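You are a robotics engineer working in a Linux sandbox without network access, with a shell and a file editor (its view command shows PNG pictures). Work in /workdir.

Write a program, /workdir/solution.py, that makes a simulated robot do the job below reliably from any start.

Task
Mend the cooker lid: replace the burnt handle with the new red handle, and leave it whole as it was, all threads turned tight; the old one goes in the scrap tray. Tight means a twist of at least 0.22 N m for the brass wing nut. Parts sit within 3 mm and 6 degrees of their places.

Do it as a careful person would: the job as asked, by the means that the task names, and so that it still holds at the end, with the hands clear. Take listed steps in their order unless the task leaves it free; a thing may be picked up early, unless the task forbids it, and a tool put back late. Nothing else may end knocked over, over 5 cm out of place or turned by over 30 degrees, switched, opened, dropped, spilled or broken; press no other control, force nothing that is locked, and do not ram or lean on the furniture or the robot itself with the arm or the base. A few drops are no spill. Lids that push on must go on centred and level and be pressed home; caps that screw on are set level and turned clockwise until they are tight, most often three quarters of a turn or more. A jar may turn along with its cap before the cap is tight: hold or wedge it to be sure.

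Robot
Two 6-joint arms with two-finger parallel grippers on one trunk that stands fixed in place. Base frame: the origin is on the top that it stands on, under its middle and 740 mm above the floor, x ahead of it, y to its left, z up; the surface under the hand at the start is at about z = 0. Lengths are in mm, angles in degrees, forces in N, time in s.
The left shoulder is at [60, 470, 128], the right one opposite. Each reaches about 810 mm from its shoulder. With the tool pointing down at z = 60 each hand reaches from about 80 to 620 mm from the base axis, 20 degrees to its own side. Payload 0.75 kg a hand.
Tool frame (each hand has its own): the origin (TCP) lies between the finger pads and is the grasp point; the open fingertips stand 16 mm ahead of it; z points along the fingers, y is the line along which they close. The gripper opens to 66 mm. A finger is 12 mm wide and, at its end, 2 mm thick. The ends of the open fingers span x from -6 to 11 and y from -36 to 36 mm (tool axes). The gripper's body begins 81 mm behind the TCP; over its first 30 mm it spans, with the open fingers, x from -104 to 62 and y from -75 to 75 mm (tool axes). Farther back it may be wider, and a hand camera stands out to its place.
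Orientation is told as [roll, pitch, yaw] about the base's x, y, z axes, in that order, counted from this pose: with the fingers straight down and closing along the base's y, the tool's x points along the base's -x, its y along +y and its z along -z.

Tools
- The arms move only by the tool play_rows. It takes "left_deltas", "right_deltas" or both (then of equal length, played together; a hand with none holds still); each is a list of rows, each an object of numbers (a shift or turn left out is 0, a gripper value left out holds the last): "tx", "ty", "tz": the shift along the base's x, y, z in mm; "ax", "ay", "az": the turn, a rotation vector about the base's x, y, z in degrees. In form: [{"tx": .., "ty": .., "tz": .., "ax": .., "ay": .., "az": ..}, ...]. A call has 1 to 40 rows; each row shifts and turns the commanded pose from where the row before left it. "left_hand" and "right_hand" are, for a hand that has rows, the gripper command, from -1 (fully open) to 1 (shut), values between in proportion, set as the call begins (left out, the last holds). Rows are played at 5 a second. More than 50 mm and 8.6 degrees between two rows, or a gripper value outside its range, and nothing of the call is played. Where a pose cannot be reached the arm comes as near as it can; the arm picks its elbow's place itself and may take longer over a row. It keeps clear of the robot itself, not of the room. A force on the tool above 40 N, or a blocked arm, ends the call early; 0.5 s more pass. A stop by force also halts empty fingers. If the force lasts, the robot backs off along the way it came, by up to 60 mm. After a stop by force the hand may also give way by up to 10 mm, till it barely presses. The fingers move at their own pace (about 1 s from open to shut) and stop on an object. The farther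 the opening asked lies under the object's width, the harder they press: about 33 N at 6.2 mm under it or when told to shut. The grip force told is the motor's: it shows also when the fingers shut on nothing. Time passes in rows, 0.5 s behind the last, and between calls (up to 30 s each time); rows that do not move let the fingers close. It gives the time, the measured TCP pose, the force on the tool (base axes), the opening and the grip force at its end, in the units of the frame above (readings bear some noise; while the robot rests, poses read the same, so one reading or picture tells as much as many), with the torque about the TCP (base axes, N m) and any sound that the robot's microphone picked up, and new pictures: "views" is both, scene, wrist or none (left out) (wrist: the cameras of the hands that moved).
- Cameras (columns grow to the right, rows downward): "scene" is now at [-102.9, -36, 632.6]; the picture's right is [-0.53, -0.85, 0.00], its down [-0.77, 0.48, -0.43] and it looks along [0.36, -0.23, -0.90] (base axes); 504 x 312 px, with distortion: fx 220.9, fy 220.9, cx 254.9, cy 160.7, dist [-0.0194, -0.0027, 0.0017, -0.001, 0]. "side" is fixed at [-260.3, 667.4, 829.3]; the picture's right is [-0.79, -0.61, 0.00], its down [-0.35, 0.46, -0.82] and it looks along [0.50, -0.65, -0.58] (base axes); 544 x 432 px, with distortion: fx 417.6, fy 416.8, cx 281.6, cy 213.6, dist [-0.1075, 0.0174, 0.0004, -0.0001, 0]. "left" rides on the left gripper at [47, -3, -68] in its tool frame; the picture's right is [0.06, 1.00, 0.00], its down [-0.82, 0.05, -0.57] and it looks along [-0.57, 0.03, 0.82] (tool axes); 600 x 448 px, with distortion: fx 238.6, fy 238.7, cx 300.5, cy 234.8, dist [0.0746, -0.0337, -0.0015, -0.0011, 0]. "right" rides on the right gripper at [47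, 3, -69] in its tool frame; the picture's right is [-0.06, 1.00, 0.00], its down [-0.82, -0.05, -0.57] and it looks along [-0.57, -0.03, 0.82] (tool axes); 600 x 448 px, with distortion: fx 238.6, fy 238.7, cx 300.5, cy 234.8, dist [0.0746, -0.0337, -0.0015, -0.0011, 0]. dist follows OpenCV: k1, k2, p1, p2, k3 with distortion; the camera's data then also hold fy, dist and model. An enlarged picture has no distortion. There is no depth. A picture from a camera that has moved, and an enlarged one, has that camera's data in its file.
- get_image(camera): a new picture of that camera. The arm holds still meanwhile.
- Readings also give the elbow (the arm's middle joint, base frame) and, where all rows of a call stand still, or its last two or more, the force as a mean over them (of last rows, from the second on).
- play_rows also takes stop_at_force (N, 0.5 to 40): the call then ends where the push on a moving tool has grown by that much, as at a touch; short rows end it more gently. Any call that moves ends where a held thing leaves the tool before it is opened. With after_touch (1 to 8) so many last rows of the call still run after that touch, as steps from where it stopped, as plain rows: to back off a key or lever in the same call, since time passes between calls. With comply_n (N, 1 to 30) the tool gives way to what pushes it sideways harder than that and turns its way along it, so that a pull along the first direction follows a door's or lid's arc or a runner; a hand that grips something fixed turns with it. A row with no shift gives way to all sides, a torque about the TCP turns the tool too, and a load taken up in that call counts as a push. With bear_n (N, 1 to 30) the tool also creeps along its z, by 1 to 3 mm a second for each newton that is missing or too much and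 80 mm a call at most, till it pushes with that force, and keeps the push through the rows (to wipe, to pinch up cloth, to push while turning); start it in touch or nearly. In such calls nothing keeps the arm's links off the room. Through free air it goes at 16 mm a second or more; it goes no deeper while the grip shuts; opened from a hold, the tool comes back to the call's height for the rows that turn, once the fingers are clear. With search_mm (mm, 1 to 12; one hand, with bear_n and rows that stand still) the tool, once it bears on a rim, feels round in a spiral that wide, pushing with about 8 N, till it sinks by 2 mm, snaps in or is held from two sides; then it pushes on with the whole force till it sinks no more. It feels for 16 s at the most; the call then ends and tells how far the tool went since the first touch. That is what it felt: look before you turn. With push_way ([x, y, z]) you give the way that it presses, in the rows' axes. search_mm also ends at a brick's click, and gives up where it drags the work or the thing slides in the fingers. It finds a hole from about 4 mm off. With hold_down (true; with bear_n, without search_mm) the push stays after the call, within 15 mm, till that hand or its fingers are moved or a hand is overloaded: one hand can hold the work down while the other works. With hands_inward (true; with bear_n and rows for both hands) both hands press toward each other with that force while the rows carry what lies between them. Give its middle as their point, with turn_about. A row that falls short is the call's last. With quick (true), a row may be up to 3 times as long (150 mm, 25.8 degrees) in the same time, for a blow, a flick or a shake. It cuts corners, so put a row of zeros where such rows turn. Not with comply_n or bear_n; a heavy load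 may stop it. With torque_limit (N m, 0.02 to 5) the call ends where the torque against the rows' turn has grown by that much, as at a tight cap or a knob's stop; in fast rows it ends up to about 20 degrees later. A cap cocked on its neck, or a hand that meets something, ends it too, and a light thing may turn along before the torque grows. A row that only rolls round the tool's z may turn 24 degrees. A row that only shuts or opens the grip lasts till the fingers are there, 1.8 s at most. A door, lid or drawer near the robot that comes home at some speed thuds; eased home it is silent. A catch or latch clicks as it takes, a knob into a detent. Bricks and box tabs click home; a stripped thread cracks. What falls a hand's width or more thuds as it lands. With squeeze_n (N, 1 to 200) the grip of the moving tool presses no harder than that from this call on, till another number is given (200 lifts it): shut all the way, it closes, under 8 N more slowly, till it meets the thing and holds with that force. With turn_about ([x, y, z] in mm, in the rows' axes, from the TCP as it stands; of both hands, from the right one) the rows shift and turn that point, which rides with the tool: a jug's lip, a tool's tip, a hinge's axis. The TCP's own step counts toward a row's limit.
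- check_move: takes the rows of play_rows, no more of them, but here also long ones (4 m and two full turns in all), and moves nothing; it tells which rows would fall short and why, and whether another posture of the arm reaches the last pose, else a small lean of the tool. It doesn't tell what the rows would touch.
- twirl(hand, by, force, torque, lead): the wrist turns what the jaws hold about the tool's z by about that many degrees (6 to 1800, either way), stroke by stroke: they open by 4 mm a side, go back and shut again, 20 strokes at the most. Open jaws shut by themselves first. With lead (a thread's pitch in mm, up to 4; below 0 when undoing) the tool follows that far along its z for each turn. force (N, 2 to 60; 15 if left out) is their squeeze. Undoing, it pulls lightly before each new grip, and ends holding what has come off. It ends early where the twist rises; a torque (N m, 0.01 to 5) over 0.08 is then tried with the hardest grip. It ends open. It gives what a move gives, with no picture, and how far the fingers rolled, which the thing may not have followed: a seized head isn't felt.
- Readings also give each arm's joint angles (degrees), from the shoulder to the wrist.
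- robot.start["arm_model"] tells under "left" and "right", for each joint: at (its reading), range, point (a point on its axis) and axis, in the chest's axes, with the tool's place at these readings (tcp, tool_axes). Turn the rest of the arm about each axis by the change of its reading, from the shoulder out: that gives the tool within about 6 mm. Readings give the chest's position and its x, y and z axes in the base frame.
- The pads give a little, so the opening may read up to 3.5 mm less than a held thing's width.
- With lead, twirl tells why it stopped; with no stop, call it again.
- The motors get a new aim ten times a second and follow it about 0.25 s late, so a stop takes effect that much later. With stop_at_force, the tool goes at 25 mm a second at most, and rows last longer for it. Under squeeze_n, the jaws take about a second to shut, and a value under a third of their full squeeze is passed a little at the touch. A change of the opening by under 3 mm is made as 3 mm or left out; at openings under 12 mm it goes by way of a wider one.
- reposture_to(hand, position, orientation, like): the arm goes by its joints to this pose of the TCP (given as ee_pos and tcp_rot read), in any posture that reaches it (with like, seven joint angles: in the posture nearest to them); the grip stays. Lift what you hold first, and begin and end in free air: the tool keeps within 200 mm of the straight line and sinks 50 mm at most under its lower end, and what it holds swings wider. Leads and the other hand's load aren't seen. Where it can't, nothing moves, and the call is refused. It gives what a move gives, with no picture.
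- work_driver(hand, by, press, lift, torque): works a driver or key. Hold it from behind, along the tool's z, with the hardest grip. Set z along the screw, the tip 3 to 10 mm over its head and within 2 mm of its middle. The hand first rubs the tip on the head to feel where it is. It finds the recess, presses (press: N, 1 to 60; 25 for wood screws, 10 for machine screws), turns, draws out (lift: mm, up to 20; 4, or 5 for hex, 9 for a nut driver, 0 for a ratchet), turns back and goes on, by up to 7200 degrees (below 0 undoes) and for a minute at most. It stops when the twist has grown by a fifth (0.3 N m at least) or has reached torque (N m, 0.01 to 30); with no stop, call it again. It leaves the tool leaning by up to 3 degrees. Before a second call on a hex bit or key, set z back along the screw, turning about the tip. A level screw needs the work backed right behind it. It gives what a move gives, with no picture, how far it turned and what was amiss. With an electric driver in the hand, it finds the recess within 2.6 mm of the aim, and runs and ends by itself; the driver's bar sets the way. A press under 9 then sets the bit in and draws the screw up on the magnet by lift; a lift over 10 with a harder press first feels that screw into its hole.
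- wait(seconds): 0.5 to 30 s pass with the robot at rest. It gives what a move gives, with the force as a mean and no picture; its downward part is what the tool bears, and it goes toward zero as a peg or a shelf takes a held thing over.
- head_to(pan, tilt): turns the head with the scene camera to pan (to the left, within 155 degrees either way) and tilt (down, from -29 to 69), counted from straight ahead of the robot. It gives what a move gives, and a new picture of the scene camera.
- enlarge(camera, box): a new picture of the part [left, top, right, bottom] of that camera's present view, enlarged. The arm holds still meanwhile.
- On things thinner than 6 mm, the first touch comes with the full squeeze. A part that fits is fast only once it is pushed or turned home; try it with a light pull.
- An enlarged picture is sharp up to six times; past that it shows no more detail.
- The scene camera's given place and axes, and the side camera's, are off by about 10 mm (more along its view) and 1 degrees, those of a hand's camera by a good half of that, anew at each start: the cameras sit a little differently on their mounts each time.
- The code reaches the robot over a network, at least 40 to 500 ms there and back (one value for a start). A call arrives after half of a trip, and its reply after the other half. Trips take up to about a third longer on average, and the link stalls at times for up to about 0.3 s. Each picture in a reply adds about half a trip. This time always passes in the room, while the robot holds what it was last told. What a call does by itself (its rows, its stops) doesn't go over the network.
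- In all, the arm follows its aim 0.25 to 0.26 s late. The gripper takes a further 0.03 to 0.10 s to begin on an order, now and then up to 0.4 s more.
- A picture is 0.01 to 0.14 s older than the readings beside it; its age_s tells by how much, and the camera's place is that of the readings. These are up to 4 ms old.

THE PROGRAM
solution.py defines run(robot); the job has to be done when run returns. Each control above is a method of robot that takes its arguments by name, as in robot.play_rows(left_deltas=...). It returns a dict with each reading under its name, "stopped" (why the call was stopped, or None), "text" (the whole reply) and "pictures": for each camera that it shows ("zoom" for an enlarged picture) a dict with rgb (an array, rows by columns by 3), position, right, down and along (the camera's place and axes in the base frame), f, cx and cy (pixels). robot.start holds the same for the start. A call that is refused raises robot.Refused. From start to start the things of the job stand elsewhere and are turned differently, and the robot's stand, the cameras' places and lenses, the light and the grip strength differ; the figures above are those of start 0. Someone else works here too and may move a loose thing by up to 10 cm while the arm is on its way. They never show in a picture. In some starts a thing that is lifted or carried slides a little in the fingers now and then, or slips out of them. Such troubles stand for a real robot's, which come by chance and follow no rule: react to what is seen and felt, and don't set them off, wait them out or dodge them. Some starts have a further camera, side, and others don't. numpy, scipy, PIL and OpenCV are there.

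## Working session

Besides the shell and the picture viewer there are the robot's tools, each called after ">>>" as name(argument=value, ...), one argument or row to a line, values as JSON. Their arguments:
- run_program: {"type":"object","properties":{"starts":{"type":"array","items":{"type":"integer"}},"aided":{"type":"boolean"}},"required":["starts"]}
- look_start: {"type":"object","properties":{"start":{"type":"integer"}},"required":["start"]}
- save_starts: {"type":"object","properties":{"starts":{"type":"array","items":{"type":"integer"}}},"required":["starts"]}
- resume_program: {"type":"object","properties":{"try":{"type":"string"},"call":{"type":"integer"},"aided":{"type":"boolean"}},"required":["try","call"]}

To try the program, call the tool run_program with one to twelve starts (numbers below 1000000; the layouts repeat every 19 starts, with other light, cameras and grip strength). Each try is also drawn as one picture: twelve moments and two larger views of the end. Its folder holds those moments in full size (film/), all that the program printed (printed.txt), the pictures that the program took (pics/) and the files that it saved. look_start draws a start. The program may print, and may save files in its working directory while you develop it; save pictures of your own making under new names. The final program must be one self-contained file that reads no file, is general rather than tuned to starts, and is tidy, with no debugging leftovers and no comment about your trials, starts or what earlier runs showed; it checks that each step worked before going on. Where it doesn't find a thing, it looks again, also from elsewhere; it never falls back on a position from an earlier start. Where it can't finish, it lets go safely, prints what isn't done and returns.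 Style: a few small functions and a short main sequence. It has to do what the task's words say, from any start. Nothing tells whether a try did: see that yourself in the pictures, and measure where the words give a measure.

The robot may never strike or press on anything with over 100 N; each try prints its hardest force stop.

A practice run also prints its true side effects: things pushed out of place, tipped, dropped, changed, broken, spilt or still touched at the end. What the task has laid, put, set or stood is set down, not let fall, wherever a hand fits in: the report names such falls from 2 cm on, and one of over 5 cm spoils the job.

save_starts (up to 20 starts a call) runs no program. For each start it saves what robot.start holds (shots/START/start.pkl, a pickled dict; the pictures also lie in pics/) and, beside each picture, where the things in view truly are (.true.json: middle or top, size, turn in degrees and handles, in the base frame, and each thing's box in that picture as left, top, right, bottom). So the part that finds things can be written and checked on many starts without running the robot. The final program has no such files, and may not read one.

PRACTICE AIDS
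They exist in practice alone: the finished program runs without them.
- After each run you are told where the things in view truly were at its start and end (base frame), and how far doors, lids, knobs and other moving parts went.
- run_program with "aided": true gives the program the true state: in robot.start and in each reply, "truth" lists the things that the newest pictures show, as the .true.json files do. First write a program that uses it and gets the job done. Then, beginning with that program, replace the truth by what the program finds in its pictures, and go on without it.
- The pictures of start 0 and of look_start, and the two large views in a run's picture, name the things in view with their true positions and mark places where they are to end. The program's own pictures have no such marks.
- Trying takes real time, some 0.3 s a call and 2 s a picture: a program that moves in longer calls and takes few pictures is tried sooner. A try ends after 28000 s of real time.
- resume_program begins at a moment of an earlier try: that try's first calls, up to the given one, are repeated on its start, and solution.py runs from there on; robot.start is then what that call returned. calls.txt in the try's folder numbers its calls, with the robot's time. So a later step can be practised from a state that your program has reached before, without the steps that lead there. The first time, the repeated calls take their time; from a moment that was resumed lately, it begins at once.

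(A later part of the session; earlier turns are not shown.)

```bash
cd /workdir; cat solution.py | head -80; wc -l final_072.py; diff -r src src_072 && echo same
```

```text
exec(open('/workdir/xhead.py').read())
def run(robot):
    job=begin(robot); robot=job.robot; c=job.scene
    job.persist(job.look_around)
    for n in c.nuts: job.persist(job.take_off,n)
    arm=job.use(job.arms['right']); locate(arm,c.tray); sight(arm,c.tray)
    grip=best_grip(arm,c.old,bed_in(arm,c.tray,c.old))
    approach(arm,c.old,grip); keep(job,'g')
    pickle.dump(grip,open('grip.pkl','wb'))
    grasp(arm,c.old,grip,BAR_WIDTH)
    seat=c.old.pose
    def show(tag):
        r=robot.wait(seconds=0.5); arm.note(r,True); h=inverse(seat)@arm.pose(c.old.held)
        debug(tag,'holes',apply(h,[(0,0,0),(60,0,0)]).ravel(),'turn',gap(np.eye(4),h)[3:],'F',r['right_wrist_force'],'T',r['right_torque'],'q',arm.angles)
    show('held')
    goal=arm.angles_for(raised(arm.pose(),36)); start=arm.angles.copy(); step=goal-start
    short=np.clip(arm.aim-arm.angles-arm.lead(arm.angles,arm.way),-0.4,0.4); way=np.sign(step)*(abs(step)>0.03)
    debug('step',step)
    for q in np.linspace(start,goal,13)[1:]:
        try: arm.play([q+arm.lead(q,way)+short])
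        except Trouble as t: print(t); break
        show('lift')
1365 final_072.py
same
```

```bash
cd /workdir; cp final_072.py solution.py; ls runs/073_start113; cat runs/073_start113/printed.txt; grep -n -i -E 'force|stop' runs/073_start113/calls.txt | grep -v stop_at_force | head -20
```

```text
calls.txt
film
film.png
pics
printed.txt
solution.py
Trouble: the right arm was stopped (stopped in row 11 (right hand): the force on the tool passed its limit at 48 N (the readings are from after the stop); the commanded pose is now the measured one).
```

```bash
cd /workdir; sed -n 1,480p solution.py
```

```text
"""Mend the cooker lid: wing nuts off, burnt handle into the scrap tray, red handle on, wing nuts tight.

Things are found by fitting the outlines of their shapes to pictures. The arms are soft and their readings
are off, so every look through a hand's camera also corrects where that hand is thought to be.
The steps and the main sequence are at the end of the file.
"""
from itertools import product

import cv2
import numpy as np
from scipy.ndimage import gaussian_filter1d, map_coordinates
from scipy.spatial import ConvexHull
from scipy.spatial.transform import Rotation

# ---------------------------------------------------------------- poses (4 x 4, mm and degrees)


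def frame(shift=(0, 0, 0), turn=(0, 0, 0)):
    """The pose with this origin and this rotation vector."""
    pose = np.eye(4)
    pose[:3, :3] = cv2.Rodrigues(np.radians(np.asarray(turn, float)))[0]
    pose[:3, 3] = shift
    return pose


def place(x=0.0, y=0.0, z=0.0, yaw=0.0):
    return frame((x, y, z), (0, 0, yaw))


def inverse(pose):
    return np.linalg.inv(pose)


def apply(pose, points):
    return np.asarray(points, float) @ pose[:3, :3].T + pose[:3, 3]


def gap(pose, goal):
    """The shift and the rotation vector that take a pose to a goal, in the outer axes."""
    turn = Rotation.from_matrix(goal[:3, :3] @ pose[:3, :3].T).as_rotvec(degrees=True)
    return np.r_[goal[:3, 3] - pose[:3, 3], turn]


def nudged(pose, step):
    """The pose after a step such as gap returns."""
    moved = frame(pose[:3, 3] + step[:3], step[3:])
    moved[:3, :3] = moved[:3, :3] @ pose[:3, :3]
    return moved


def raised(pose, height):
    return place(z=height) @ pose


def yaw_of(pose):
    return np.degrees(np.arctan2(pose[1, 0], pose[0, 0]))


def tilt_of(pose):
    return np.degrees(np.arccos(np.clip(pose[2, 2], -1, 1)))


def on_side(pose):
    return tilt_of(pose) > 55


def wrap(angle, period=360.0):
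    return (angle + period / 2) % period - period / 2


def size(vector):
    return float(np.linalg.norm(vector))


# ---------------------------------------------------------------- fitting shapes to pictures


class Solid:
    """A convex body."""

    def __init__(self, corners):
        hull = ConvexHull(np.asarray(corners, float))
        self.corners, self.planes = hull.points, hull.equations
        pairs = [(a, b) for a, row in enumerate(hull.neighbors) for b in row if a < b]
        self.faces = np.array(pairs)
        self.edges = hull.points[[np.intersect1d(*hull.simplices[[a, b]]) for a, b in pairs]]

    def rim(self, eye, spacing):
        """Points on the outline seen from the eye, with the outward direction at each."""
        facing = self.planes[:, :3] @ eye + self.planes[:, 3] > 0
        ends = self.edges[facing[self.faces[:, 0]] != facing[self.faces[:, 1]]]
        along = ends[:, 1] - ends[:, 0]
        counts = np.round(np.linalg.norm(along, axis=1) / spacing + 0.3).astype(int)
        which = np.repeat(np.arange(len(ends)), counts)
        share = (np.arange(len(which)) - np.r_[0, np.cumsum(counts)][which] + 0.5) / counts[which]
        points = ends[which, 0] + along[which] * share[:, None]
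        out = np.cross(along[which], points - eye)
        out *= np.sign(np.sum(out * (points - self.corners.mean(0)), 1))[:, None]
        return points, out / np.linalg.norm(out, axis=1)[:, None]

    def distance(self, points):
        """About how far the nearest of the points is from the body; below 0 inside it."""
        return (np.atleast_2d(points) @ self.planes[:, :3].T + self.planes[:, 3]).max(1).min()

    def covers(self, eye, points, depth=np.inf, margin=0.0):
        """Which sight lines to the points meet the body, within depth times their length."""
        rate = (points - eye) @ self.planes[:, :3].T
        at = (margin - self.planes[:, :3] @ eye - self.planes[:, 3]) / np.where(rate == 0, 1e-9, rate)
        enter = np.where(rate < 0, at, 0).max(1)
        return (enter < np.where(rate >= 0, at, np.inf).min(1)) & (enter < depth)


class Feature:
    """Bodies whose common outline, above a floor, shows as a step of at least `contrast` in a mix of log colours.

    `tint` is the mix in which they stand out from afar.
    """

    def __init__(self, solids, mix, contrast, spacing, floor=-np.inf, tint=None):
        self.solids, self.contrast, self.spacing, self.floor = solids, contrast, spacing, floor
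        self.mix, self.tint = np.array(mix), np.array(tint or mix)
        corners = np.vstack([solid.corners for solid in solids])
        self.middle, self.half = (corners.max(0) + corners.min(0)) / 2, np.ptp(corners, axis=0) / 2

    def rim(self, eye):
        found = []
        for solid in self.solids:
            points, out = solid.rim(eye, self.spacing)
            free = points[:, 2] > self.floor
            for other in self.solids:
                if other is not solid:
                    free &= ~other.covers(eye, points, margin=0.3 * self.spacing)
            found.append(np.c_[points, out][free])
        return np.hsplit(np.vstack(found), 2)


class Picture:
    """A camera's picture with its lens; points are given in the camera's own axes."""

    def __init__(self, data):
        self.rgb = data["rgb"].astype(np.float32)
        self.focal = np.array([data["f"], data.get("fy", data["f"])])
        self.centre = np.array([data["cx"], data["cy"]])
        self.dist = data.get("dist", np.zeros(5))
        self.size = np.array(self.rgb.shape[1::-1])
        self.pose = frame(data["position"])
        axes = np.column_stack([data["right"], data["down"], data["along"]])
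        self.pose[:3, :3] = Rotation.from_matrix(axes).as_matrix()

    def pixels(self, points):
        """Where the points show; those far outside the field land outside the picture."""
        k1, k2, p1, p2, k3 = self.dist
        x, y = (points[:, :2] / np.maximum(points[:, 2:], 1.0)).T
        r2 = np.minimum(x * x + y * y, 2.6)
        gain = 1 + r2 * (k1 + r2 * (k2 + r2 * k3))
        bent = np.c_[x * gain + 2 * p1 * x * y + p2 * (r2 + 2 * x * x),
                     y * gain + 2 * p2 * x * y + p1 * (r2 + 2 * y * y)]
        return bent * self.focal + self.centre

    def shows(self, pixels, border=3):
        return np.all((pixels > border) & (pixels < self.size - 1 - border), axis=-1)

    def box(self, point, span):
        """The part of the picture that shows a span in mm round a point."""
        half = np.clip(span / 2 * self.focal[0] / max(point[2], 1.0) / self.size[0], 0.085, 0.49) * self.size
        middle = np.clip(self.pixels(point[None])[0], half, self.size - half)
        return np.r_[middle - half, middle + half].round().astype(int).tolist()

    def edges(self, pixels, normals, feature, reach):
        """The offset to the feature's best edge along each normal, and whether there is one."""
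        steps = np.arange(-reach - 5, reach + 5.1, 0.5)
        across = normals[:, None, ::-1] * [1, -1] * np.array([-1.0, 0, 1])[:, None]
        probes = ((pixels[:, None] + across)[:, None] + normals[:, None, None] * steps[:, None, None]).T[::-1]
        colours = np.stack([map_coordinates(plane, probes, order=1, mode="nearest").mean(0).T
                            for plane in self.rgb.transpose(2, 0, 1)], axis=2)
        drop = -8 * gaussian_filter1d(np.log(colours + 10) @ feature.mix, 2.2, axis=1, order=1)
        peaks = (drop > feature.contrast) & (drop >= np.roll(drop, 1, 1)) & (drop >= np.roll(drop, -1, 1))
        merit = peaks * (abs(steps) <= reach) * np.minimum(drop, 3 * feature.contrast) * (1 - 0.5 * abs(steps) / reach)
        best = np.clip(merit.argmax(1), 7, len(steps) - 8)
        near = colours[np.arange(len(best))[:, None], best[:, None] + np.arange(-6, 7)]
        change = np.maximum(np.einsum("nsc,nc->ns", np.diff(near, axis=1), near[:, -2] - near[:, 1]), 1e-6) ** 2
        return steps[best] + change @ np.arange(-2.75, 3, 0.5) / change.sum(1), merit.max(1) > 0


def match(picture, feature, pose, hiding, reach):
    """Outline points of a feature at this pose, their edge pixels and normals, and which were found.

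    The pose and those of the hiding bodies are in the camera's axes; reach is in mm.
    """
    points, out = feature.rim(inverse(pose)[:3, 3])
    seen = apply(pose, points)
    pixels = picture.pixels(seen)
    free = picture.shows(pixels) & (seen[:, 2] > 20)
    for solid, at in hiding:
        back = inverse(at)
        free &= ~solid.covers(back[:3, 3], apply(back, seen), depth=0.995, margin=0.7)
    points, out, seen, pixels = points[free], out[free], seen[free], pixels[free]
    if not len(points):
        return points, pixels, pixels, np.zeros(0, bool)
    along = picture.pixels(seen + 1e-4 * np.cross(out @ pose[:3, :3].T, seen)) - pixels
    normals = along[:, ::-1] * [1, -1] / np.linalg.norm(along, axis=1)[:, None]
    normals *= np.sign(np.sum((picture.pixels(apply(pose, points + 0.1 * out)) - pixels) * normals, 1))[:, None]
    reach = np.clip(reach * picture.focal[0] / np.median(seen[:, 2]), 2.5, 45)
    offset, good = picture.edges(pixels, normals, feature, reach)
    return points, pixels + normals * offset[:, None], normals, good


def fit(guess, spread, views, reaches):
    """Adjust numbers with a prior covariance until the views' outlines lie on the pictures' edges.

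    views(numbers) lists (picture, feature, pose, hiding). Returns the numbers, their covariance
    and, for each view, how many outline points lie on an edge and how many are in sight.
    """
    numbers, prior = np.array(guess, float), np.linalg.inv(spread)
    for reach in reaches:
        matches = [match(*view, reach) for view in views(numbers)]

        def misfit(trial):
            return np.concatenate([
                np.sum((picture.pixels(apply(pose, points)) - pixels) * normals, 1)
                for (picture, _, pose, _), (points, pixels, normals, _) in zip(views(trial), matches)])

        good = np.concatenate([found[3] for found in matches])
        error = misfit(numbers)
        slopes = np.column_stack([(misfit(numbers + 0.01 * unit) - error) / 0.01 for unit in np.eye(len(numbers))])
        step = np.zeros(len(numbers))
        for _ in range(12):
            left = error + slopes @ step
            scale = max(0.6, 1.5 * np.median(abs(left[good]))) if good.any() else 1.0
            weights = good / (scale ** 2 + left ** 2) / 4
            known = slopes.T @ (slopes * weights[:, None]) + prior
            step = -np.linalg.solve(known, slopes.T @ (weights * error) + prior @ (numbers - guess))
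        numbers += step
    hits = np.split(good & (abs(error + slopes @ step) < 1.5), np.cumsum([len(found[3]) for found in matches])[:-1])
    return numbers, np.linalg.inv(known), np.array([(hit.sum(), len(hit)) for hit in hits])


def share(hits):
    """The part of the outline points in sight that lie on an edge."""
    return np.sum(hits[..., 0]) / max(np.sum(hits[..., 1]), 5)


def merit_of(hits):
    """How well a thing fits, from the hits of its features; it is poor if one of them is hardly found."""
    return min(share(hits), *(0.3 + share(row) for row in hits))


# ---------------------------------------------------------------- the parts
# The lid's frame stands on the table under the inner stud, with x toward the outer stud.
# A handle's frame is at the foot of its end hole, a nut's at the foot of its bore (x along the wings).


def prism(half_outline, low, high):
    return Solid([(x, side * y, z) for x, y in half_outline for side in (-1, 1) for z in (low, high)])


def cylinder(x, y, radius, low, high, sides=16):
    angles = np.arange(sides) * 2 * np.pi / sides
    return Solid([(x + radius * np.cos(a), y + radius * np.sin(a), z) for a in angles for z in (low, high)])


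def joined(*solids):
    return Solid(np.vstack([solid.corners for solid in solids]))


def wing(side):
    outline = [(5.5, 2), (12.8, 4.9), (17.7, 12.4), (16.85, 19.55), (11, 19.55), (5.5, 8.5)]
    return Solid([(side * x, y, z) for x, z in outline for y in (-1.8, 1.8)])


def finger(side, whole):
    corners = [(x, y, 16) for x in (-1.6, 8.4) for y in (0, 1.5)]
    if whole:
        corners += [(x, y, -44) for x in (-23.2, 20.2) for y in (5.9, 28.6)]
        corners += [(x, y, -65) for x in (-31, 20) for y in (8, 60)]
    else:
        corners += [(x, y, -14) for x in (-12.4, 14.3) for y in (2.95, 15.1)]
    return Solid([(x, side * y, z) for x, y, z in corners])


RED, BRASS, BLUE, GREY, DARK = (1, -1, 0), (0, 1, -1), (0, -1, 1), (-1, 0, 1), (-0.3, -0.5, -0.2)
STUDS, SEAT_Z, STUD_TOP, BOARD_TOP, TRAY_FLOOR = (0.0, 60.0), 50.0, 74.0, 14.1, 4.0
NUT_SEAT_Z, NUT_FREE_Z = 66.0, 72.2

BOARD = Feature([prism([(-174.1, 117.1), (84.2, 117.1)], -0.7, BOARD_TOP)], RED, 0.15, 10)
BUTTON = Feature([cylinder(-80, -50.1, 7.9, 39.7, 41.1)], RED, 0.3, 3)
SCREWS = [Feature([cylinder(x, y, 3.8, BOARD_TOP, 16.4, 12)], GREY, 0.2, 2) for x in (-163.8, 74) for y in (-107, 107)]
STUD = Feature([joined(cylinder(0, 0, 3, 66, 73), cylinder(0, 0, 2, 66, STUD_TOP))], (-1, 1, 0), 0.25, 0.7, floor=69)
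NUT = Feature([cylinder(0, 0, 6.85, 0, 8.7, 24), wing(-1), wing(1)], BRASS, 0.25, 1.5, tint=(0.5, 0.5, -1))
BAR = [prism([(-17.9, 14.9), (77, 14.9)], 0, 16),
       joined(prism([(76, 12.2), (150, 15.7), (171.5, 12.7)], 2, 14),
              prism([(76, 10.2), (150, 13.7), (169.5, 10.7)], 0, 16))]
NEW_BAR, OLD_BAR = Feature(BAR, RED, 0.3, 4), Feature(BAR, (0, 0, -1), 0.25, 4)
HOLES = Feature([cylinder(x, 0, 3.85, 15.99, 16, 12) for x in STUDS], (-1, 0, 0), 0.3, 1.5)
TRAY = Feature([prism([(-120, 45), (-115, 50), (115, 50), (120, 45)], 0, 30)], BLUE, 0.2, 8)
FINGERS = {side: finger(side, True) for side in (-1, 1)}
FINGER_ENDS = {side: Feature([finger(side, False)], DARK, 0.25, 1) for side in (-1, 1)}
DOME = joined(*(cylinder(-45, 0, radius, BOARD_TOP, top, 32)
                for radius, top in ((106, 22), (100, 27.3), (84, 34.4), (65, 38.4), (20, 44))))
CLAMPS = [Solid(apply(place(-45, yaw=yaw), prism([(98, 9), (128, 9)], BOARD_TOP, 34).corners))
          for yaw in (60, -60, 180)]
VALVE = cylinder(-85, 9, 13, 40, 68)

# How far a thing may be from where it is expected: along x, y, z in mm, then about them in degrees.
FLAT, FREE = (8, 8, 0.01, 0.01, 0.01, 6), (5, 5, 4, 4, 4, 6)
FIXED, ON_STUD = (0.01,) * 6, (0.01, 0.01, 1, 0.01, 0.01, 20)


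class Part:
    """A thing of the job: its outlines, the spot and span for a close look, and where it was last seen.

    A search tries it in all its `lies`; where it is expected, its `turns` are tried.
    On level ground it rests in one of its `stances`. `slack` is how far it may slide in the fingers.
    What a search finds is not `sure` before a close look; until then, searches begin at the `last` sure place.
    """

    lies, turns, stances = [place(yaw=yaw) for yaw in (0, 90, 180, 270)], (0,), [place()]

    def __init__(self, name, features, focus, span, bodies=()):
        self.name, self.features, self.focus, self.span = name, features, focus, span
        self.bodies = features[0].solids + list(bodies)
        self.pose, self.held, self.leeway = None, None, FLAT
        self.lost, self.sure, self.last = True, True, None

    def middle(self, pose=None):
        return apply(self.pose if pose is None else pose, self.features[0].middle)

    def lowest(self, pose):
        return min(apply(pose, body.corners)[:, 2].min() for body in self.bodies)

    def shown(self, pose):
        """The features that show from above at a pose; all but the first lie on the top."""
        return self.features[:1] if on_side(pose) else self.features

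    def put(self, pose, leeway):
        self.pose, self.leeway, self.lost = pose, leeway, False


class Handle(Part):
    """A handle; its two faces are alike, and so are its two sides."""

    stances, slack = [place(), frame(turn=(90, 0, 0))], (3, 0.5, 2, 2, 8, 2)
    lies = [place(shift, yaw=yaw) @ frame(turn=(0, pitch, 0)) @ stance
            for stance, shift, pitch, yaw in product(stances, (0, 22, -22), (0, 8, -8, 25, -25), (0, 180))]

    def footing(self):
        """The frame in the handle's own axes that stands on the ground, whether it lies flat or on its side."""
        return frame((0, -14.9, 8), (-90, 0, 0)) if on_side(self.pose) else place()


class Nut(Part):
    """A wing nut with its stud and the side of the arm that works it.

    `height` is how high the turns counted have taken it, or None off the stud.
    """

    lies = [place(yaw=yaw) @ frame(turn=(roll, 0, 0)) for roll in (0, 5, 113, -113) for yaw in range(0, 180, 30)]
    stances = [frame(turn=(roll, 0, 0)) for roll in (0, 113, -113)]
    slack, turns = (1.5, 0.3, 1.5, 1, 4, 6), (0, 22, -22, 45, -45, 68, -68, 90)

    def __init__(self, name):
        super().__init__(name, [NUT], NUT.middle, 55)
        self.stud = self.height = self.side = None

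    def thread(self, height, yaw):
        self.height = height
        self.put(self.stud @ place(z=height, yaw=yaw), ON_STUD)


class Scene:
    """The things of the job."""

    def __init__(self):
        self.lid = Part("lid", [BOARD, BUTTON], BOARD.middle, 400, [DOME, VALVE, *CLAMPS])
        self.tray = Part("scrap tray", [TRAY], TRAY.middle, 300)
        self.old = Handle("burnt handle", [OLD_BAR], (50, 0, 8), 180)
        self.new = Handle("red handle", [NEW_BAR, HOLES], (30, 0, 16), 110)
        self.nuts = [Nut("inner wing nut"), Nut("outer wing nut")]

    def others(self, part):
        return [other for other in (self.lid, self.tray, self.old, self.new, *self.nuts) if other is not part]

    def clearance(self, part, points):
        """How far these points are from everything but the part."""
        return min(body.distance(apply(inverse(other.pose), points))
                   for other in self.others(part) for body in other.bodies)

    def finger_room(self, part, grip, opening):
        """How far the open fingers, 3 mm above a grip on a part, are from other things."""
        edges = np.vstack(np.linspace(*np.split(FINGERS[1].corners[:8], 2), 13)) + (0, opening / 2, 0)
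        return self.clearance(part, apply(raised(part.pose @ grip, 3), np.vstack([edges, edges * (1, -1, 1)])))

    def rest(self, part, pose):
        """Note where a part was seen; one that about rests on the board or the table does so exactly."""
        middle = apply(inverse(self.lid.pose), part.middle(pose)) * (1, 1, 0)
        floor = BOARD_TOP * (BOARD.solids[0].distance(middle) < 0)
        part.put(pose, FREE)
        for stance in part.stances:
            level = pose @ inverse(stance)
            resting = place(*pose[:3, 3], yaw_of(level)) @ stance
            if tilt_of(level) < 9 and abs(part.lowest(resting) - floor) < 12:
                part.put(raised(resting, floor - part.lowest(resting)), FLAT)


# ---------------------------------------------------------------- the arms

DOWN, TCP = frame(turn=(0, 180, 0)), np.eye(4)
TRAVEL_Z, EMPTY = 135.0, 1.0
CLOSE, NEAR, FAR = (4, 3, 2, 1, 0.7), (9, 7, 4, 2, 1, 0.7), (18, 14, 10, 7, 4, 2, 1)


class Trouble(Exception):
    """A step that could not be done."""


class Arm:
    """One arm. It makes up for its joints' friction and learns from its camera where its hand truly is.

    Goals are true poses, of the tool or of the frame `held` that rides with it.
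    """

    JOINTS = [0, 1, 3, 4, 5, 6]

    def __init__(self, robot, side, scene):
        self.robot, self.side, self.scene = robot, side, scene
        model, chest = robot.start["arm_model"][side], np.array(robot.start["chest position"])
        self.points = np.array(model["point"])[self.JOINTS] + chest
        self.axes = np.array(model["axis"])[self.JOINTS]
        self.axes /= np.linalg.norm(self.axes, axis=1)[:, None]
        self.zero = np.array(model["at"])[self.JOINTS]
        self.tool = frame(chest + model["tcp"])
        self.tool[:3, :3] = Rotation.from_matrix(np.transpose(model["tool_axes"])).as_matrix()
        self.clockwise = -np.sign(self.axes[5, 2])
        self.load, self.landmarks = None, []
        self.note(robot.start)
        self.view = Picture(robot.start["pictures"][side])
        self.eye = self.mount = inverse(self.forward(self.angles)[0]) @ self.view.pose
        self.errors, self.spread = np.zeros(9), np.diag([2.0] * 6 + [10.0] * 3) ** 2
        self.aim, self.way = self.angles.copy(), 0

    def forward(self, angles, held=TCP):
        """The pose at these joint angles, and how it changes with each of them."""
        pose, lines = np.eye(4), []
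        for point, axis, angle in zip(self.points, self.axes, angles - self.zero):
            lines.append((apply(pose, point), pose[:3, :3] @ axis))
            turn = frame(turn=axis * angle)
            turn[:3, 3] = point - turn[:3, :3] @ point
            pose = pose @ turn
        pose = pose @ self.tool @ held
        points, axes = np.swapaxes(lines, 0, 1)
        return pose, np.c_[np.radians(np.cross(axes, pose[:3, 3] - points)), axes].T

    def solve(self, goal, angles, held=TCP, free=1.0, weights=np.ones(6)):
        """The joint angles, near these, at which the free joints come nearest to a pose."""
        for _ in range(40):
            pose, slopes = self.forward(angles, held)
            slopes = slopes * free * weights[:, None]
            step = np.linalg.solve(slopes.T @ slopes + 0.01 * np.eye(6), slopes.T @ (gap(pose, goal) * weights))
            angles = angles + step * min(1, 20 / max(abs(step).max(), 1e-9))
            if abs(step).max() < 0.002:
                break
        return angles

    def note(self, reply, may_stop=False):
        """Take in the readings of a reply; a lost load or an unlooked-for stop is trouble."""
        self.stopped, side = reply.get("stopped"), self.side
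        read = frame(reply[f"{side}_ee_pos"])
        read[:3, :3] = Rotation.from_euler("xyz", reply[f"{side}_tcp_rot"], degrees=True).as_matrix()
        self.angles = self.solve(read @ DOWN, np.array(reply[f"{side}_joint angles"])[self.JOINTS])
        self.width, self.roll = reply[f"{side}_gripper_width"], self.angles[5] * self.clockwise
        self.push, self.twist = reply[f"{side}_wrist_force"][2], reply[f"{side}_torque"][2]
        if self.stopped:
            self.aim, self.way = self.angles + self.lead(self.angles, 0), 0
        if self.load and self.width < EMPTY:
            part, self.load = self.load, None
            part.pose, part.lost = self.pose(part.held), True
            raise Trouble(f"the {part.name} has slipped out of the fingers")
        if self.stopped and not may_stop:
            raise Trouble(f"the {side} arm was stopped ({self.stopped})")
```

```bash
cd /workdir; sed -n 480,900p solution.py
```

```text
    def pose(self, held=TCP, errors=None):
        errors = self.errors if errors is None else errors
        return frame(errors[6:]) @ self.forward(self.angles + errors[:6], held)[0]

    def angles_for(self, goal, held=TCP):
        """The joint angles for a goal, with the elbow up and the last joint within half a turn."""
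        goal = frame(-self.errors[6:]) @ goal
        angles = np.array([self.bearing((goal @ inverse(held))[:3, 3]) * self.axes[0, 2], 0, 90, 0, 90, 0])
        angles[5] = -self.clockwise * gap(self.forward(angles, held)[0], goal)[5]
        angles = self.solve(goal, angles, held) - self.errors[:6]
        angles[5] = wrap(angles[5])
        return angles

    def roll_for(self, goal, held=TCP):
        """The last joint's angle at a goal, clockwise from above."""
        return self.angles_for(goal, held)[5] * self.clockwise

    def bearing(self, point):
        return np.degrees(np.arctan2(*(point - self.points[0])[1::-1]))

    def reach(self, pose):
        return size((pose[:3, 3] - self.points[0])[:2])

    def lead(self, angles, way):
        """How far the aims must lie from the joints to move each this way (-1 or 1) or to hold it (0)."""
        far = (self.reach(self.forward(angles)[0]) - 450) / 100
        sag = np.array([0, -1.25 - 0.32 * far, -0.55, 0, 0.15, 0])
        return sag + way * np.array([0.13, 1.08 + 0.2 * far, 0.3, 0.04, 0.12, 0.2])

    def play(self, aims, **options):
        """Send rows that take the commanded pose through these joint aims."""
        poses = [self.forward(aim)[0] for aim in [self.aim] + list(aims)]
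        rows = []
        for step in map(gap, poses, poses[1:]):
            roll = size(step[:5]) < 0.01
            count = int(max(size(step[:3]) / 48, size(step[3:]) / (23.5 if roll else 8.4))) + 1
            rows += [dict(zip(("tx", "ty", "tz", "ax", "ay", "az"), (step / count).tolist()))] * count
        self.aim = aims[-1]
        for first in range(0, len(rows), 40):
            reply = self.robot.play_rows(**{f"{self.side}_deltas": rows[first:first + 40]}, **options)
            self.note(reply, may_stop="torque_limit" in options)
            if self.stopped:
                break

    def anchor(self, aim=None):
        """Go to a joint aim outright, or stay: this sets the commanded pose, which drifts with rows and stops."""
        aim = self.angles + self.lead(self.angles, 0) if aim is None else aim
        pose = self.forward(aim)[0] @ DOWN
        turn = Rotation.from_matrix(pose[:3, :3]).as_euler("xyz", degrees=True)
        reply = self.robot.reposture_to(hand=self.side, position=pose[:3, 3].tolist(), orientation=turn.tolist(),
                                        like=np.insert(aim, 2, 0).tolist())
        self.aim, self.way = aim, 0
        self.note(reply)

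    def drive(self, angles, pace=30.0, rest=1, **options):
        """Take the joints straight to these angles, at about `pace` mm a row, making up for the last shortfall."""
        step = angles - self.angles
        shortfall = np.clip(self.aim - self.angles - self.lead(self.angles, self.way), -0.4, 0.4)
        self.way = np.sign(step) * (abs(step) > 0.03)
        count = int(size(abs(self.forward(angles)[1][:3] * step).sum(1)) / 1.4 / pace + abs(step[5]) / 8.2) + 1
        path = list(np.linspace(self.angles, angles, count + 1)[1:]) + [angles] * rest
        self.play([point + self.lead(point, self.way) + shortfall for point in path], **options)
        self.spread[:6, :6] += np.diag(0.015 * np.minimum(abs(step), 30)) ** 2

    def move(self, goal, held=TCP, **options):
        angles = self.angles_for(goal, held)
        miss = gap(frame(self.errors[6:]) @ self.forward(angles + self.errors[:6], held)[0], goal)
        if size(miss) > 15:
            raise Trouble(f"a place is beyond the {self.side} arm's reach")
        self.drive(angles, **options)

    def ease(self, goal, held, rise):
        """A step of a few mm by the wrist and, if it is to rise or sink, the shoulder; the tool leans a little."""
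        angles = self.solve(frame(-self.errors[6:]) @ goal, self.angles + self.errors[:6], held,
                            np.array([0, rise, 0, 1, 1, 1]), np.array([1, 1, rise, 0.1, 0.1, 3]))
        self.drive(angles - self.errors[:6])

    def arc(self, depth):
        """The joint step that takes the hand down a few mm, or up, by the shoulder alone."""
        return np.eye(6)[1] * -depth / self.forward(self.angles)[1][2, 1]

    def above(self, goal, height):
        """The pose from which the shoulder alone lowers the hand onto a goal."""
        return nudged(goal, self.forward(self.angles)[1] @ self.arc(-height) * [1, 1, 1, 0, 0, 0])

    def sink(self, depth):
        """Go down along the shoulder's arc; returns how far the hand went."""
        before = self.pose()[2, 3]
        self.drive(self.angles + self.arc(depth), pace=2)
        return before - self.pose()[2, 3]

    def touch_down(self, most):
        """Sink until something bears the hand, or by this much."""
        for _ in range(int(most)):
            went = self.sink(2)
            most -= went
            if most < 1 or (went < 1.2 and self.push > 4):
                break

    def settle(self, goal, held=TCP, sideways=0.6, upright=1.2):
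        for _ in range(8):
            miss = gap(self.pose(held), goal)
            if self.push > 12:
                raise Trouble(f"something is in the way of the {self.side} hand")
            if size(miss[:2]) > 5 or abs(miss[2]) > 12 or size(miss[3:5]) > 2:
                self.move(goal, held)
            elif size(miss[:2]) > sideways or abs(miss[2]) > upright or abs(miss[5]) > max(sideways, 0.7):
                self.ease(goal, held, abs(miss[2]) > upright)
            else:
                break
        if size(miss[:2]) > sideways + 4 or abs(miss[2]) > upright + 6:
            raise Trouble(f"the {self.side} hand does not get to its place")

    def spin(self, angle, pace=23.0, **options):
        """Turn the last joint alone, clockwise from above."""
        step = np.array([0, 0, 0, 0, 0, angle * self.clockwise])
        self.play(np.linspace(self.aim, self.aim + step, int(abs(angle) / pace) + 2)[1:], **options)

    def grip(self, width):
        """Open to a width, or shut on 0; the joints are relieved meanwhile."""
        self.drive(self.angles, rest=1 if width else 4, **{f"{self.side}_hand": 1 - width / 33})

    def rise(self):
        """Go straight up to the height for travel."""
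        if self.pose()[2, 3] < TRAVEL_Z - 10:
            self.drive(self.solve(raised(self.forward(self.angles)[0], TRAVEL_Z - self.pose()[2, 3]), self.angles))
        self.anchor()

    def hover(self, goal, held=TCP):
        """Go up and across, to stand over a goal."""
        self.rise()
        self.move(raised(goal, max(0.0, TRAVEL_Z - (goal @ inverse(held))[2, 3])), held)

    def travel(self, goal, held=TCP):
        self.hover(goal, held)
        self.move(goal, held, pace=18)

    def park(self):
        """Go out of the way, to the arm's own side."""
        self.rise()
        spot = frame((300, np.sign(self.points[0, 1]) * 520, 230)) @ DOWN
        self.anchor(self.solve(spot, np.array([0.0, 0, 90, 0, 90, 0])))

    def shoot(self, point=None, span=60.0):
        """A picture from the hand's camera, placed truly: its whole view, or a span in mm round a point."""
        if point is None:
            self.note(self.robot.wait(seconds=0.5))
            picture = self.view = Picture(self.robot.get_image(camera=self.side)["pictures"][self.side])
        else:
            box = self.view.box(apply(inverse(self.pose(self.eye)), point), span)
            picture = Picture(self.robot.enlarge(camera=self.side, box=box)["pictures"]["zoom"])
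        picture.pose = self.pose(self.eye)
        return picture

    def fingers(self):
        return [(FINGERS[side], inverse(self.eye) @ place(y=side * self.width / 2)) for side in (-1, 1)]

    def calibrate(self):
        """Find the camera's place on the hand from the fingers' outlines at two openings."""
        shots = []
        for width in (24, 66):
            self.grip(width)
            self.note(self.robot.wait(seconds=0.6))
            shots.append((self.shoot(apply(self.pose(), (3, 0, 4)), 100), self.width))

        def views(step):
            back = inverse(nudged(self.mount, step))
            return [(picture, FINGER_ENDS[side], back @ place(y=side * width / 2), ())
                    for picture, width in shots for side in (-1, 1)]

        spread = np.diag([8.0] * 3 + [0.6] * 3) ** 2
        fits = [fit([0, 0, back, 0, 0, 0], spread, views, (8, 8, 5, 3, 1.5, 0.8, 0.5)) for back in (0, -12, 12)]
        step, _, hits = max(fits, key=lambda result: result[2][:, 0].sum())
        if share(hits) < 0.45:
            raise Trouble(f"the {self.side} hand's camera does not make out its fingers")
        self.eye = nudged(self.mount, step)

    def look(self, pictures, things, loose=(), reaches=CLOSE, shift=(0, 0)):
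        """Fit the arm's errors, and the numbers of a loose thing with the given spreads, to pictures.

        things(numbers) lists (feature, pose in the room). Returns all numbers, their covariance
        and the hits for each of those features, then for each landmark.
        """
        hiding = self.fingers()
        if self.load:
            hiding += [(solid, inverse(self.eye) @ self.load.held) for solid in self.load.features[0].solids]

        def views(numbers):
            back = inverse(self.pose(self.eye, numbers[:9]))
            return [(picture, feature, back @ pose, hiding)
                    for feature, pose in things(numbers[9:]) + self.landmarks for picture in pictures]

        spread = np.diag(np.r_[[0.15] * 6, [0.7] * 3, loose]) ** 2
        spread[:9, :9] += self.spread
        guess = np.r_[self.errors + np.r_[np.zeros(6), shift, 0], np.zeros(len(loose))]
        numbers, spread, hits = fit(guess, spread, views, reaches)
        return numbers, spread, hits.reshape(-1, len(pictures), 2).sum(1)

    def believe(self, numbers, spread):
        self.errors, self.spread = numbers[:9], spread[:9, :9]


# ---------------------------------------------------------------- finding things

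HEAD_VIEWS = ((-10, 60), (-35, 55), (15, 55), (-10, 45))


def guesses(picture, feature, base, near, radius):
    """Poses at height `base` whose footprint is filled with the feature's colour, best first."""
    middle, half = feature.middle, feature.half
    cell = np.clip(half[1] / 5, 1.5, 4.0)
    ticks = np.arange(-radius - half[0] - 30, radius + half[0] + 30, cell)
    xs, ys = np.meshgrid(near[0] + ticks, near[1] + ticks)
    seen = apply(inverse(picture.pose), np.c_[xs.ravel(), ys.ravel(), np.full(xs.size, base + middle[2])])
    pixels = picture.pixels(seen).astype(np.float32).reshape(*xs.shape, 2)
    shown = picture.shows(pixels) & (seen[:, 2] > 20).reshape(xs.shape)
    if not shown.any():
        return []
    colour = cv2.remap((np.log(picture.rgb + 10) @ feature.tint).astype(np.float32), pixels, None, cv2.INTER_LINEAR)
    filled = np.where(shown, np.clip(((colour - np.median(colour[shown])) / feature.contrast - 1) / 3, 0, 1), 0.4)
    offsets = np.arange(-int((size(half) + 20) / cell), int((size(half) + 20) / cell) + 1) * cell
    offsets = np.stack(np.meshgrid(offsets, offsets), -1)
    yaws, scores = np.arange(0, 180, 5), []
    for yaw in yaws:
        outside = (abs(offsets @ place(yaw=yaw)[:2, :2]) - half[:2]).max(-1)
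        inner, outer = (outside > -20) & (outside <= 0), (outside > 3) & (outside < 18)
        scores.append(cv2.filter2D(filled, -1, inner / inner.sum() - outer / outer.sum()))
    best, found = np.max(scores, 0) * shown * (np.hypot(xs - near[0], ys - near[1]) < radius), []
    while len(found) < 4 and best.max() > 0.19:
        at = np.unravel_index(best.argmax(), best.shape)
        found.append(place(xs[at], ys[at], base, yaws[np.argmax([score[at] for score in scores])]) @ place(-middle[0]))
        best[np.hypot(xs - xs[at], ys - ys[at]) < 1.5 * half[0]] = 0
    return found


def confirm(picture, part, guess, hiding=(), trusted=lambda pose: True):
    """How much of a part's whole outline is found near a guess, and its pose; lying flat is held to be likelier."""
    back, pivot = inverse(picture.pose), frame(part.features[0].middle)
    ray = np.r_[gap(picture.pose, guess @ pivot)[:3], 0, 0, 0]
    reaches = np.array([12, 12, 8, 6, 4, 2, 1]) * np.clip(part.features[0].half[0] / 50, 0.5, 1.0)

    def attempt(lie):
        def pose(step):
            return nudged(guess @ pivot @ lie, step) @ inverse(pivot)

        def views(step):
            return [(picture, feature, back @ pose(step), hiding) for feature in part.shown(lie)]

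        tilt = 12.0 if tilt_of(lie) > 1 else 1.5
        spread = np.diag([8.0, 8.0, 5.0, tilt, tilt, 10.0]) ** 2 + np.outer(ray, ray) / 64
        step, _, hits = fit(np.zeros(6), spread, views, reaches)
        whole = [max(len(feature.rim(inverse(at)[:3, 3])[0]), 1) for _, feature, at, _ in views(step)]
        return trusted(pose(step)) * (np.mean(hits[:, 0] / whole) - tilt / 150), pose(step)

    return max(map(attempt, part.lies), key=lambda result: result[0])


def survey(robot, part):
    """Find a part on the table with the head's camera, turning the head if need be."""
    for pan, tilt in HEAD_VIEWS:
        view = Picture(robot.head_to(pan=pan, tilt=tilt)["pictures"]["scene"])
        for guess in guesses(view, part.features[0], 0.0, (250, -80), 400):
            box = view.box(apply(inverse(view.pose), part.middle(guess)), max(360, 1.3 * part.span))
            merit, pose = confirm(Picture(robot.enlarge(camera="scene", box=box)["pictures"]["zoom"]), part, guess)
            if merit > 0.65:
                ray = pose[:3, 3] - view.pose[:3, 3]
                part.pose = place(*(pose[:3, 3] - ray * pose[2, 3] / ray[2]), yaw_of(pose))
                return
    raise Trouble(f"the {part.name} is not to be seen")


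def overlook(arm, point, height, short):
    """Hold the hand over a point, short of it by so much or more, and pointing at it."""
    short = max(short, arm.reach(frame(point)) - 450)
    lean = -np.degrees(np.arctan2(short, height))
    arm.travel(place(*point, arm.bearing(point)) @ frame((-short, 0, height), (0, lean, 0)) @ DOWN)
    arm.grip(66)


def refresh(arm, pictures, reaches=CLOSE, shift=(0, 0), good=0.55):
    """Correct where the hand is from the landmarks in these pictures; returns whether enough of them are found."""
    numbers, spread, hits = arm.look(pictures, lambda _: [], reaches=reaches, shift=shift)
    if share(hits) > good:
        arm.believe(numbers, spread)
    return share(hits) > good


def lock_on(arm):
    """Point a hand at the lid and teach it where the lid is."""
    lid, shifts = arm.scene.lid, sorted(product((0, -22, 22, -44, 44), repeat=2), key=size)
    arm.landmarks = [(feature, lid.pose) for feature in lid.features + SCREWS]
    for height, short in ((200, 0), (160, 40), (240, 80)):
        overlook(arm, apply(lid.pose, BOARD.middle), height, short)
        pictures = [arm.shoot()]
        if any(refresh(arm, pictures, FAR, shift, 0.65) for shift in shifts):
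            return
    raise Trouble(f"the {arm.side} hand's camera does not find the lid")


def bearings(arm, *spots):
    """Make sure of where the hand is over the lid, with a close look at these spots."""
    pictures = [arm.shoot()] + [arm.shoot(spot, 40) for spot in spots]
    if not any(refresh(arm, pictures, reaches) for reaches in (CLOSE, NEAR, FAR)):
        raise Trouble(f"the {arm.side} hand's camera has lost the lid")


def best_of(attempt, choices, good=0.6):
    """The first result with a good merit (its first item), or else the best."""
    results = []
    for choice in choices:
        results.append(attempt(choice))
        if results[-1][0] > good:
            break
    return max(results, key=lambda result: result[0], default=(0, None))


def plausible(arm, part, pose):
    """Whether to trust a fit: not seen end on, about at rest, outside the lid, no twin and within reach."""
    middle = part.middle(pose)
    ray = middle - arm.pose(arm.eye)[:3, 3]
    twins = [other.middle() for other in arm.scene.others(part) if other.features == part.features]
    return all((abs(ray @ pose[:3, 0]) < 0.9 * size(ray),
                -15 < part.lowest(pose) < 85,
                any(tilt_of(pose @ inverse(stance)) < 48 for stance in part.stances),
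                DOME.distance(apply(inverse(arm.scene.lid.pose), middle)) > -8,
                all(size(middle - twin) > 25 for twin in twins),
                arm.reach(frame(middle)) < 720))


def locate(arm, part):
    """Find a loose part with the hand's camera, from several places round where it was last sure to be."""
    if part.sure:
        part.last, part.sure = part.middle() * (1, 1, 0), False
    around, feature = place(*part.last, arm.bearing(part.last)), part.features[0]

    def weigh(guess):
        picture = arm.shoot(part.middle(guess), 3.6 * feature.half[0])
        return confirm(picture, part, guess, arm.fingers(), lambda pose: plausible(arm, part, pose))

    def attempt(offset):
        overlook(arm, apply(around, (*offset, 0)), 200, 0)
        view = arm.shoot()
        found = [guess for base in (0.0, 45.0) for guess in guesses(view, feature, base, part.last, 260)]
        return best_of(weigh, found, 0.7)

    merit, pose = best_of(attempt, ((-20, 0), (-120, 0), (-40, -120), (-40, 120), (60, 0)), 0.7)
    if merit < 0.55:
        raise Trouble(f"the {arm.side} hand's camera does not find the {part.name}")
    arm.scene.rest(part, pose)


def sight(arm, part, reaches=CLOSE):
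    """Measure a part where it should be, and the hand's own place with it."""
    pictures, features = [arm.shoot(), arm.shoot(apply(part.pose, part.focus), part.span)], part.shown(part.pose)

    def attempt(yaw):
        guess = nudged(part.pose, np.r_[0, 0, 0, 0, 0, yaw])
        numbers, spread, hits = arm.look(
            pictures, lambda step: [(feature, nudged(guess, step)) for feature in features], part.leeway, reaches)
        return merit_of(hits[:len(features)]), nudged(guess, numbers[9:]), (numbers, spread)

    merit, pose, errors = best_of(attempt, part.turns)
    if merit < 0.42:
        part.lost = True
        raise Trouble(f"the {part.name} is not where it should be")
    part.pose, part.sure = pose, True
    arm.believe(*errors)


def in_hand(arm):
    """Measure how the hand holds its load."""
    part = arm.load
    pictures = [arm.shoot(), arm.shoot(apply(arm.pose(part.held), part.focus), part.span)]

    def attempt(yaw):
        def held(step):
            return nudged(TCP, step) @ part.held @ place(yaw=yaw)

        def views(step):
            return [(picture, feature, inverse(arm.eye) @ held(step), arm.fingers())
                    for feature in part.shown(part.pose) for picture in pictures]

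        step, _, hits = fit(np.zeros(6), np.diag(part.slack) ** 2, views, NEAR)
        return merit_of(hits.reshape(-1, len(pictures), 2)), held(step)

    merit, held = best_of(attempt, part.turns[:3])
    if merit < 0.42:
        raise Trouble(f"the {part.name} is not in the hand as it should be")
    part.held = held


# ---------------------------------------------------------------- gripping and setting down

OPENING = 46.0


def approach(arm, part, grip, opening=OPENING):
    """Bring the open fingers round a part, looking at it on the way."""
    if not part.sure:
        arm.hover(part.pose @ grip)
        sight(arm, part, NEAR)
    arm.travel(raised(part.pose @ grip, 32))
    arm.grip(opening)
    sight(arm, part, NEAR)
    arm.settle(raised(part.pose @ grip, 32), sideways=1.5, upright=6)
    arm.move(raised(part.pose @ grip, 2), pace=10)


def grasp(arm, part, grip, widths, upright=1.8):
    """Look at a part between the open fingers, centre on it and shut them to a width within these."""
    opening = arm.width
    for _ in range(3):
        sight(arm, part)
        arm.settle(part.pose @ grip, sideways=0.8, upright=upright)
        arm.grip(0)
        if widths[0] < arm.width < widths[1]:
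            arm.load, part.held = part, inverse(arm.pose()) @ part.pose
            return
        arm.grip(opening)
    raise Trouble(f"the fingers miss the {part.name}")
```

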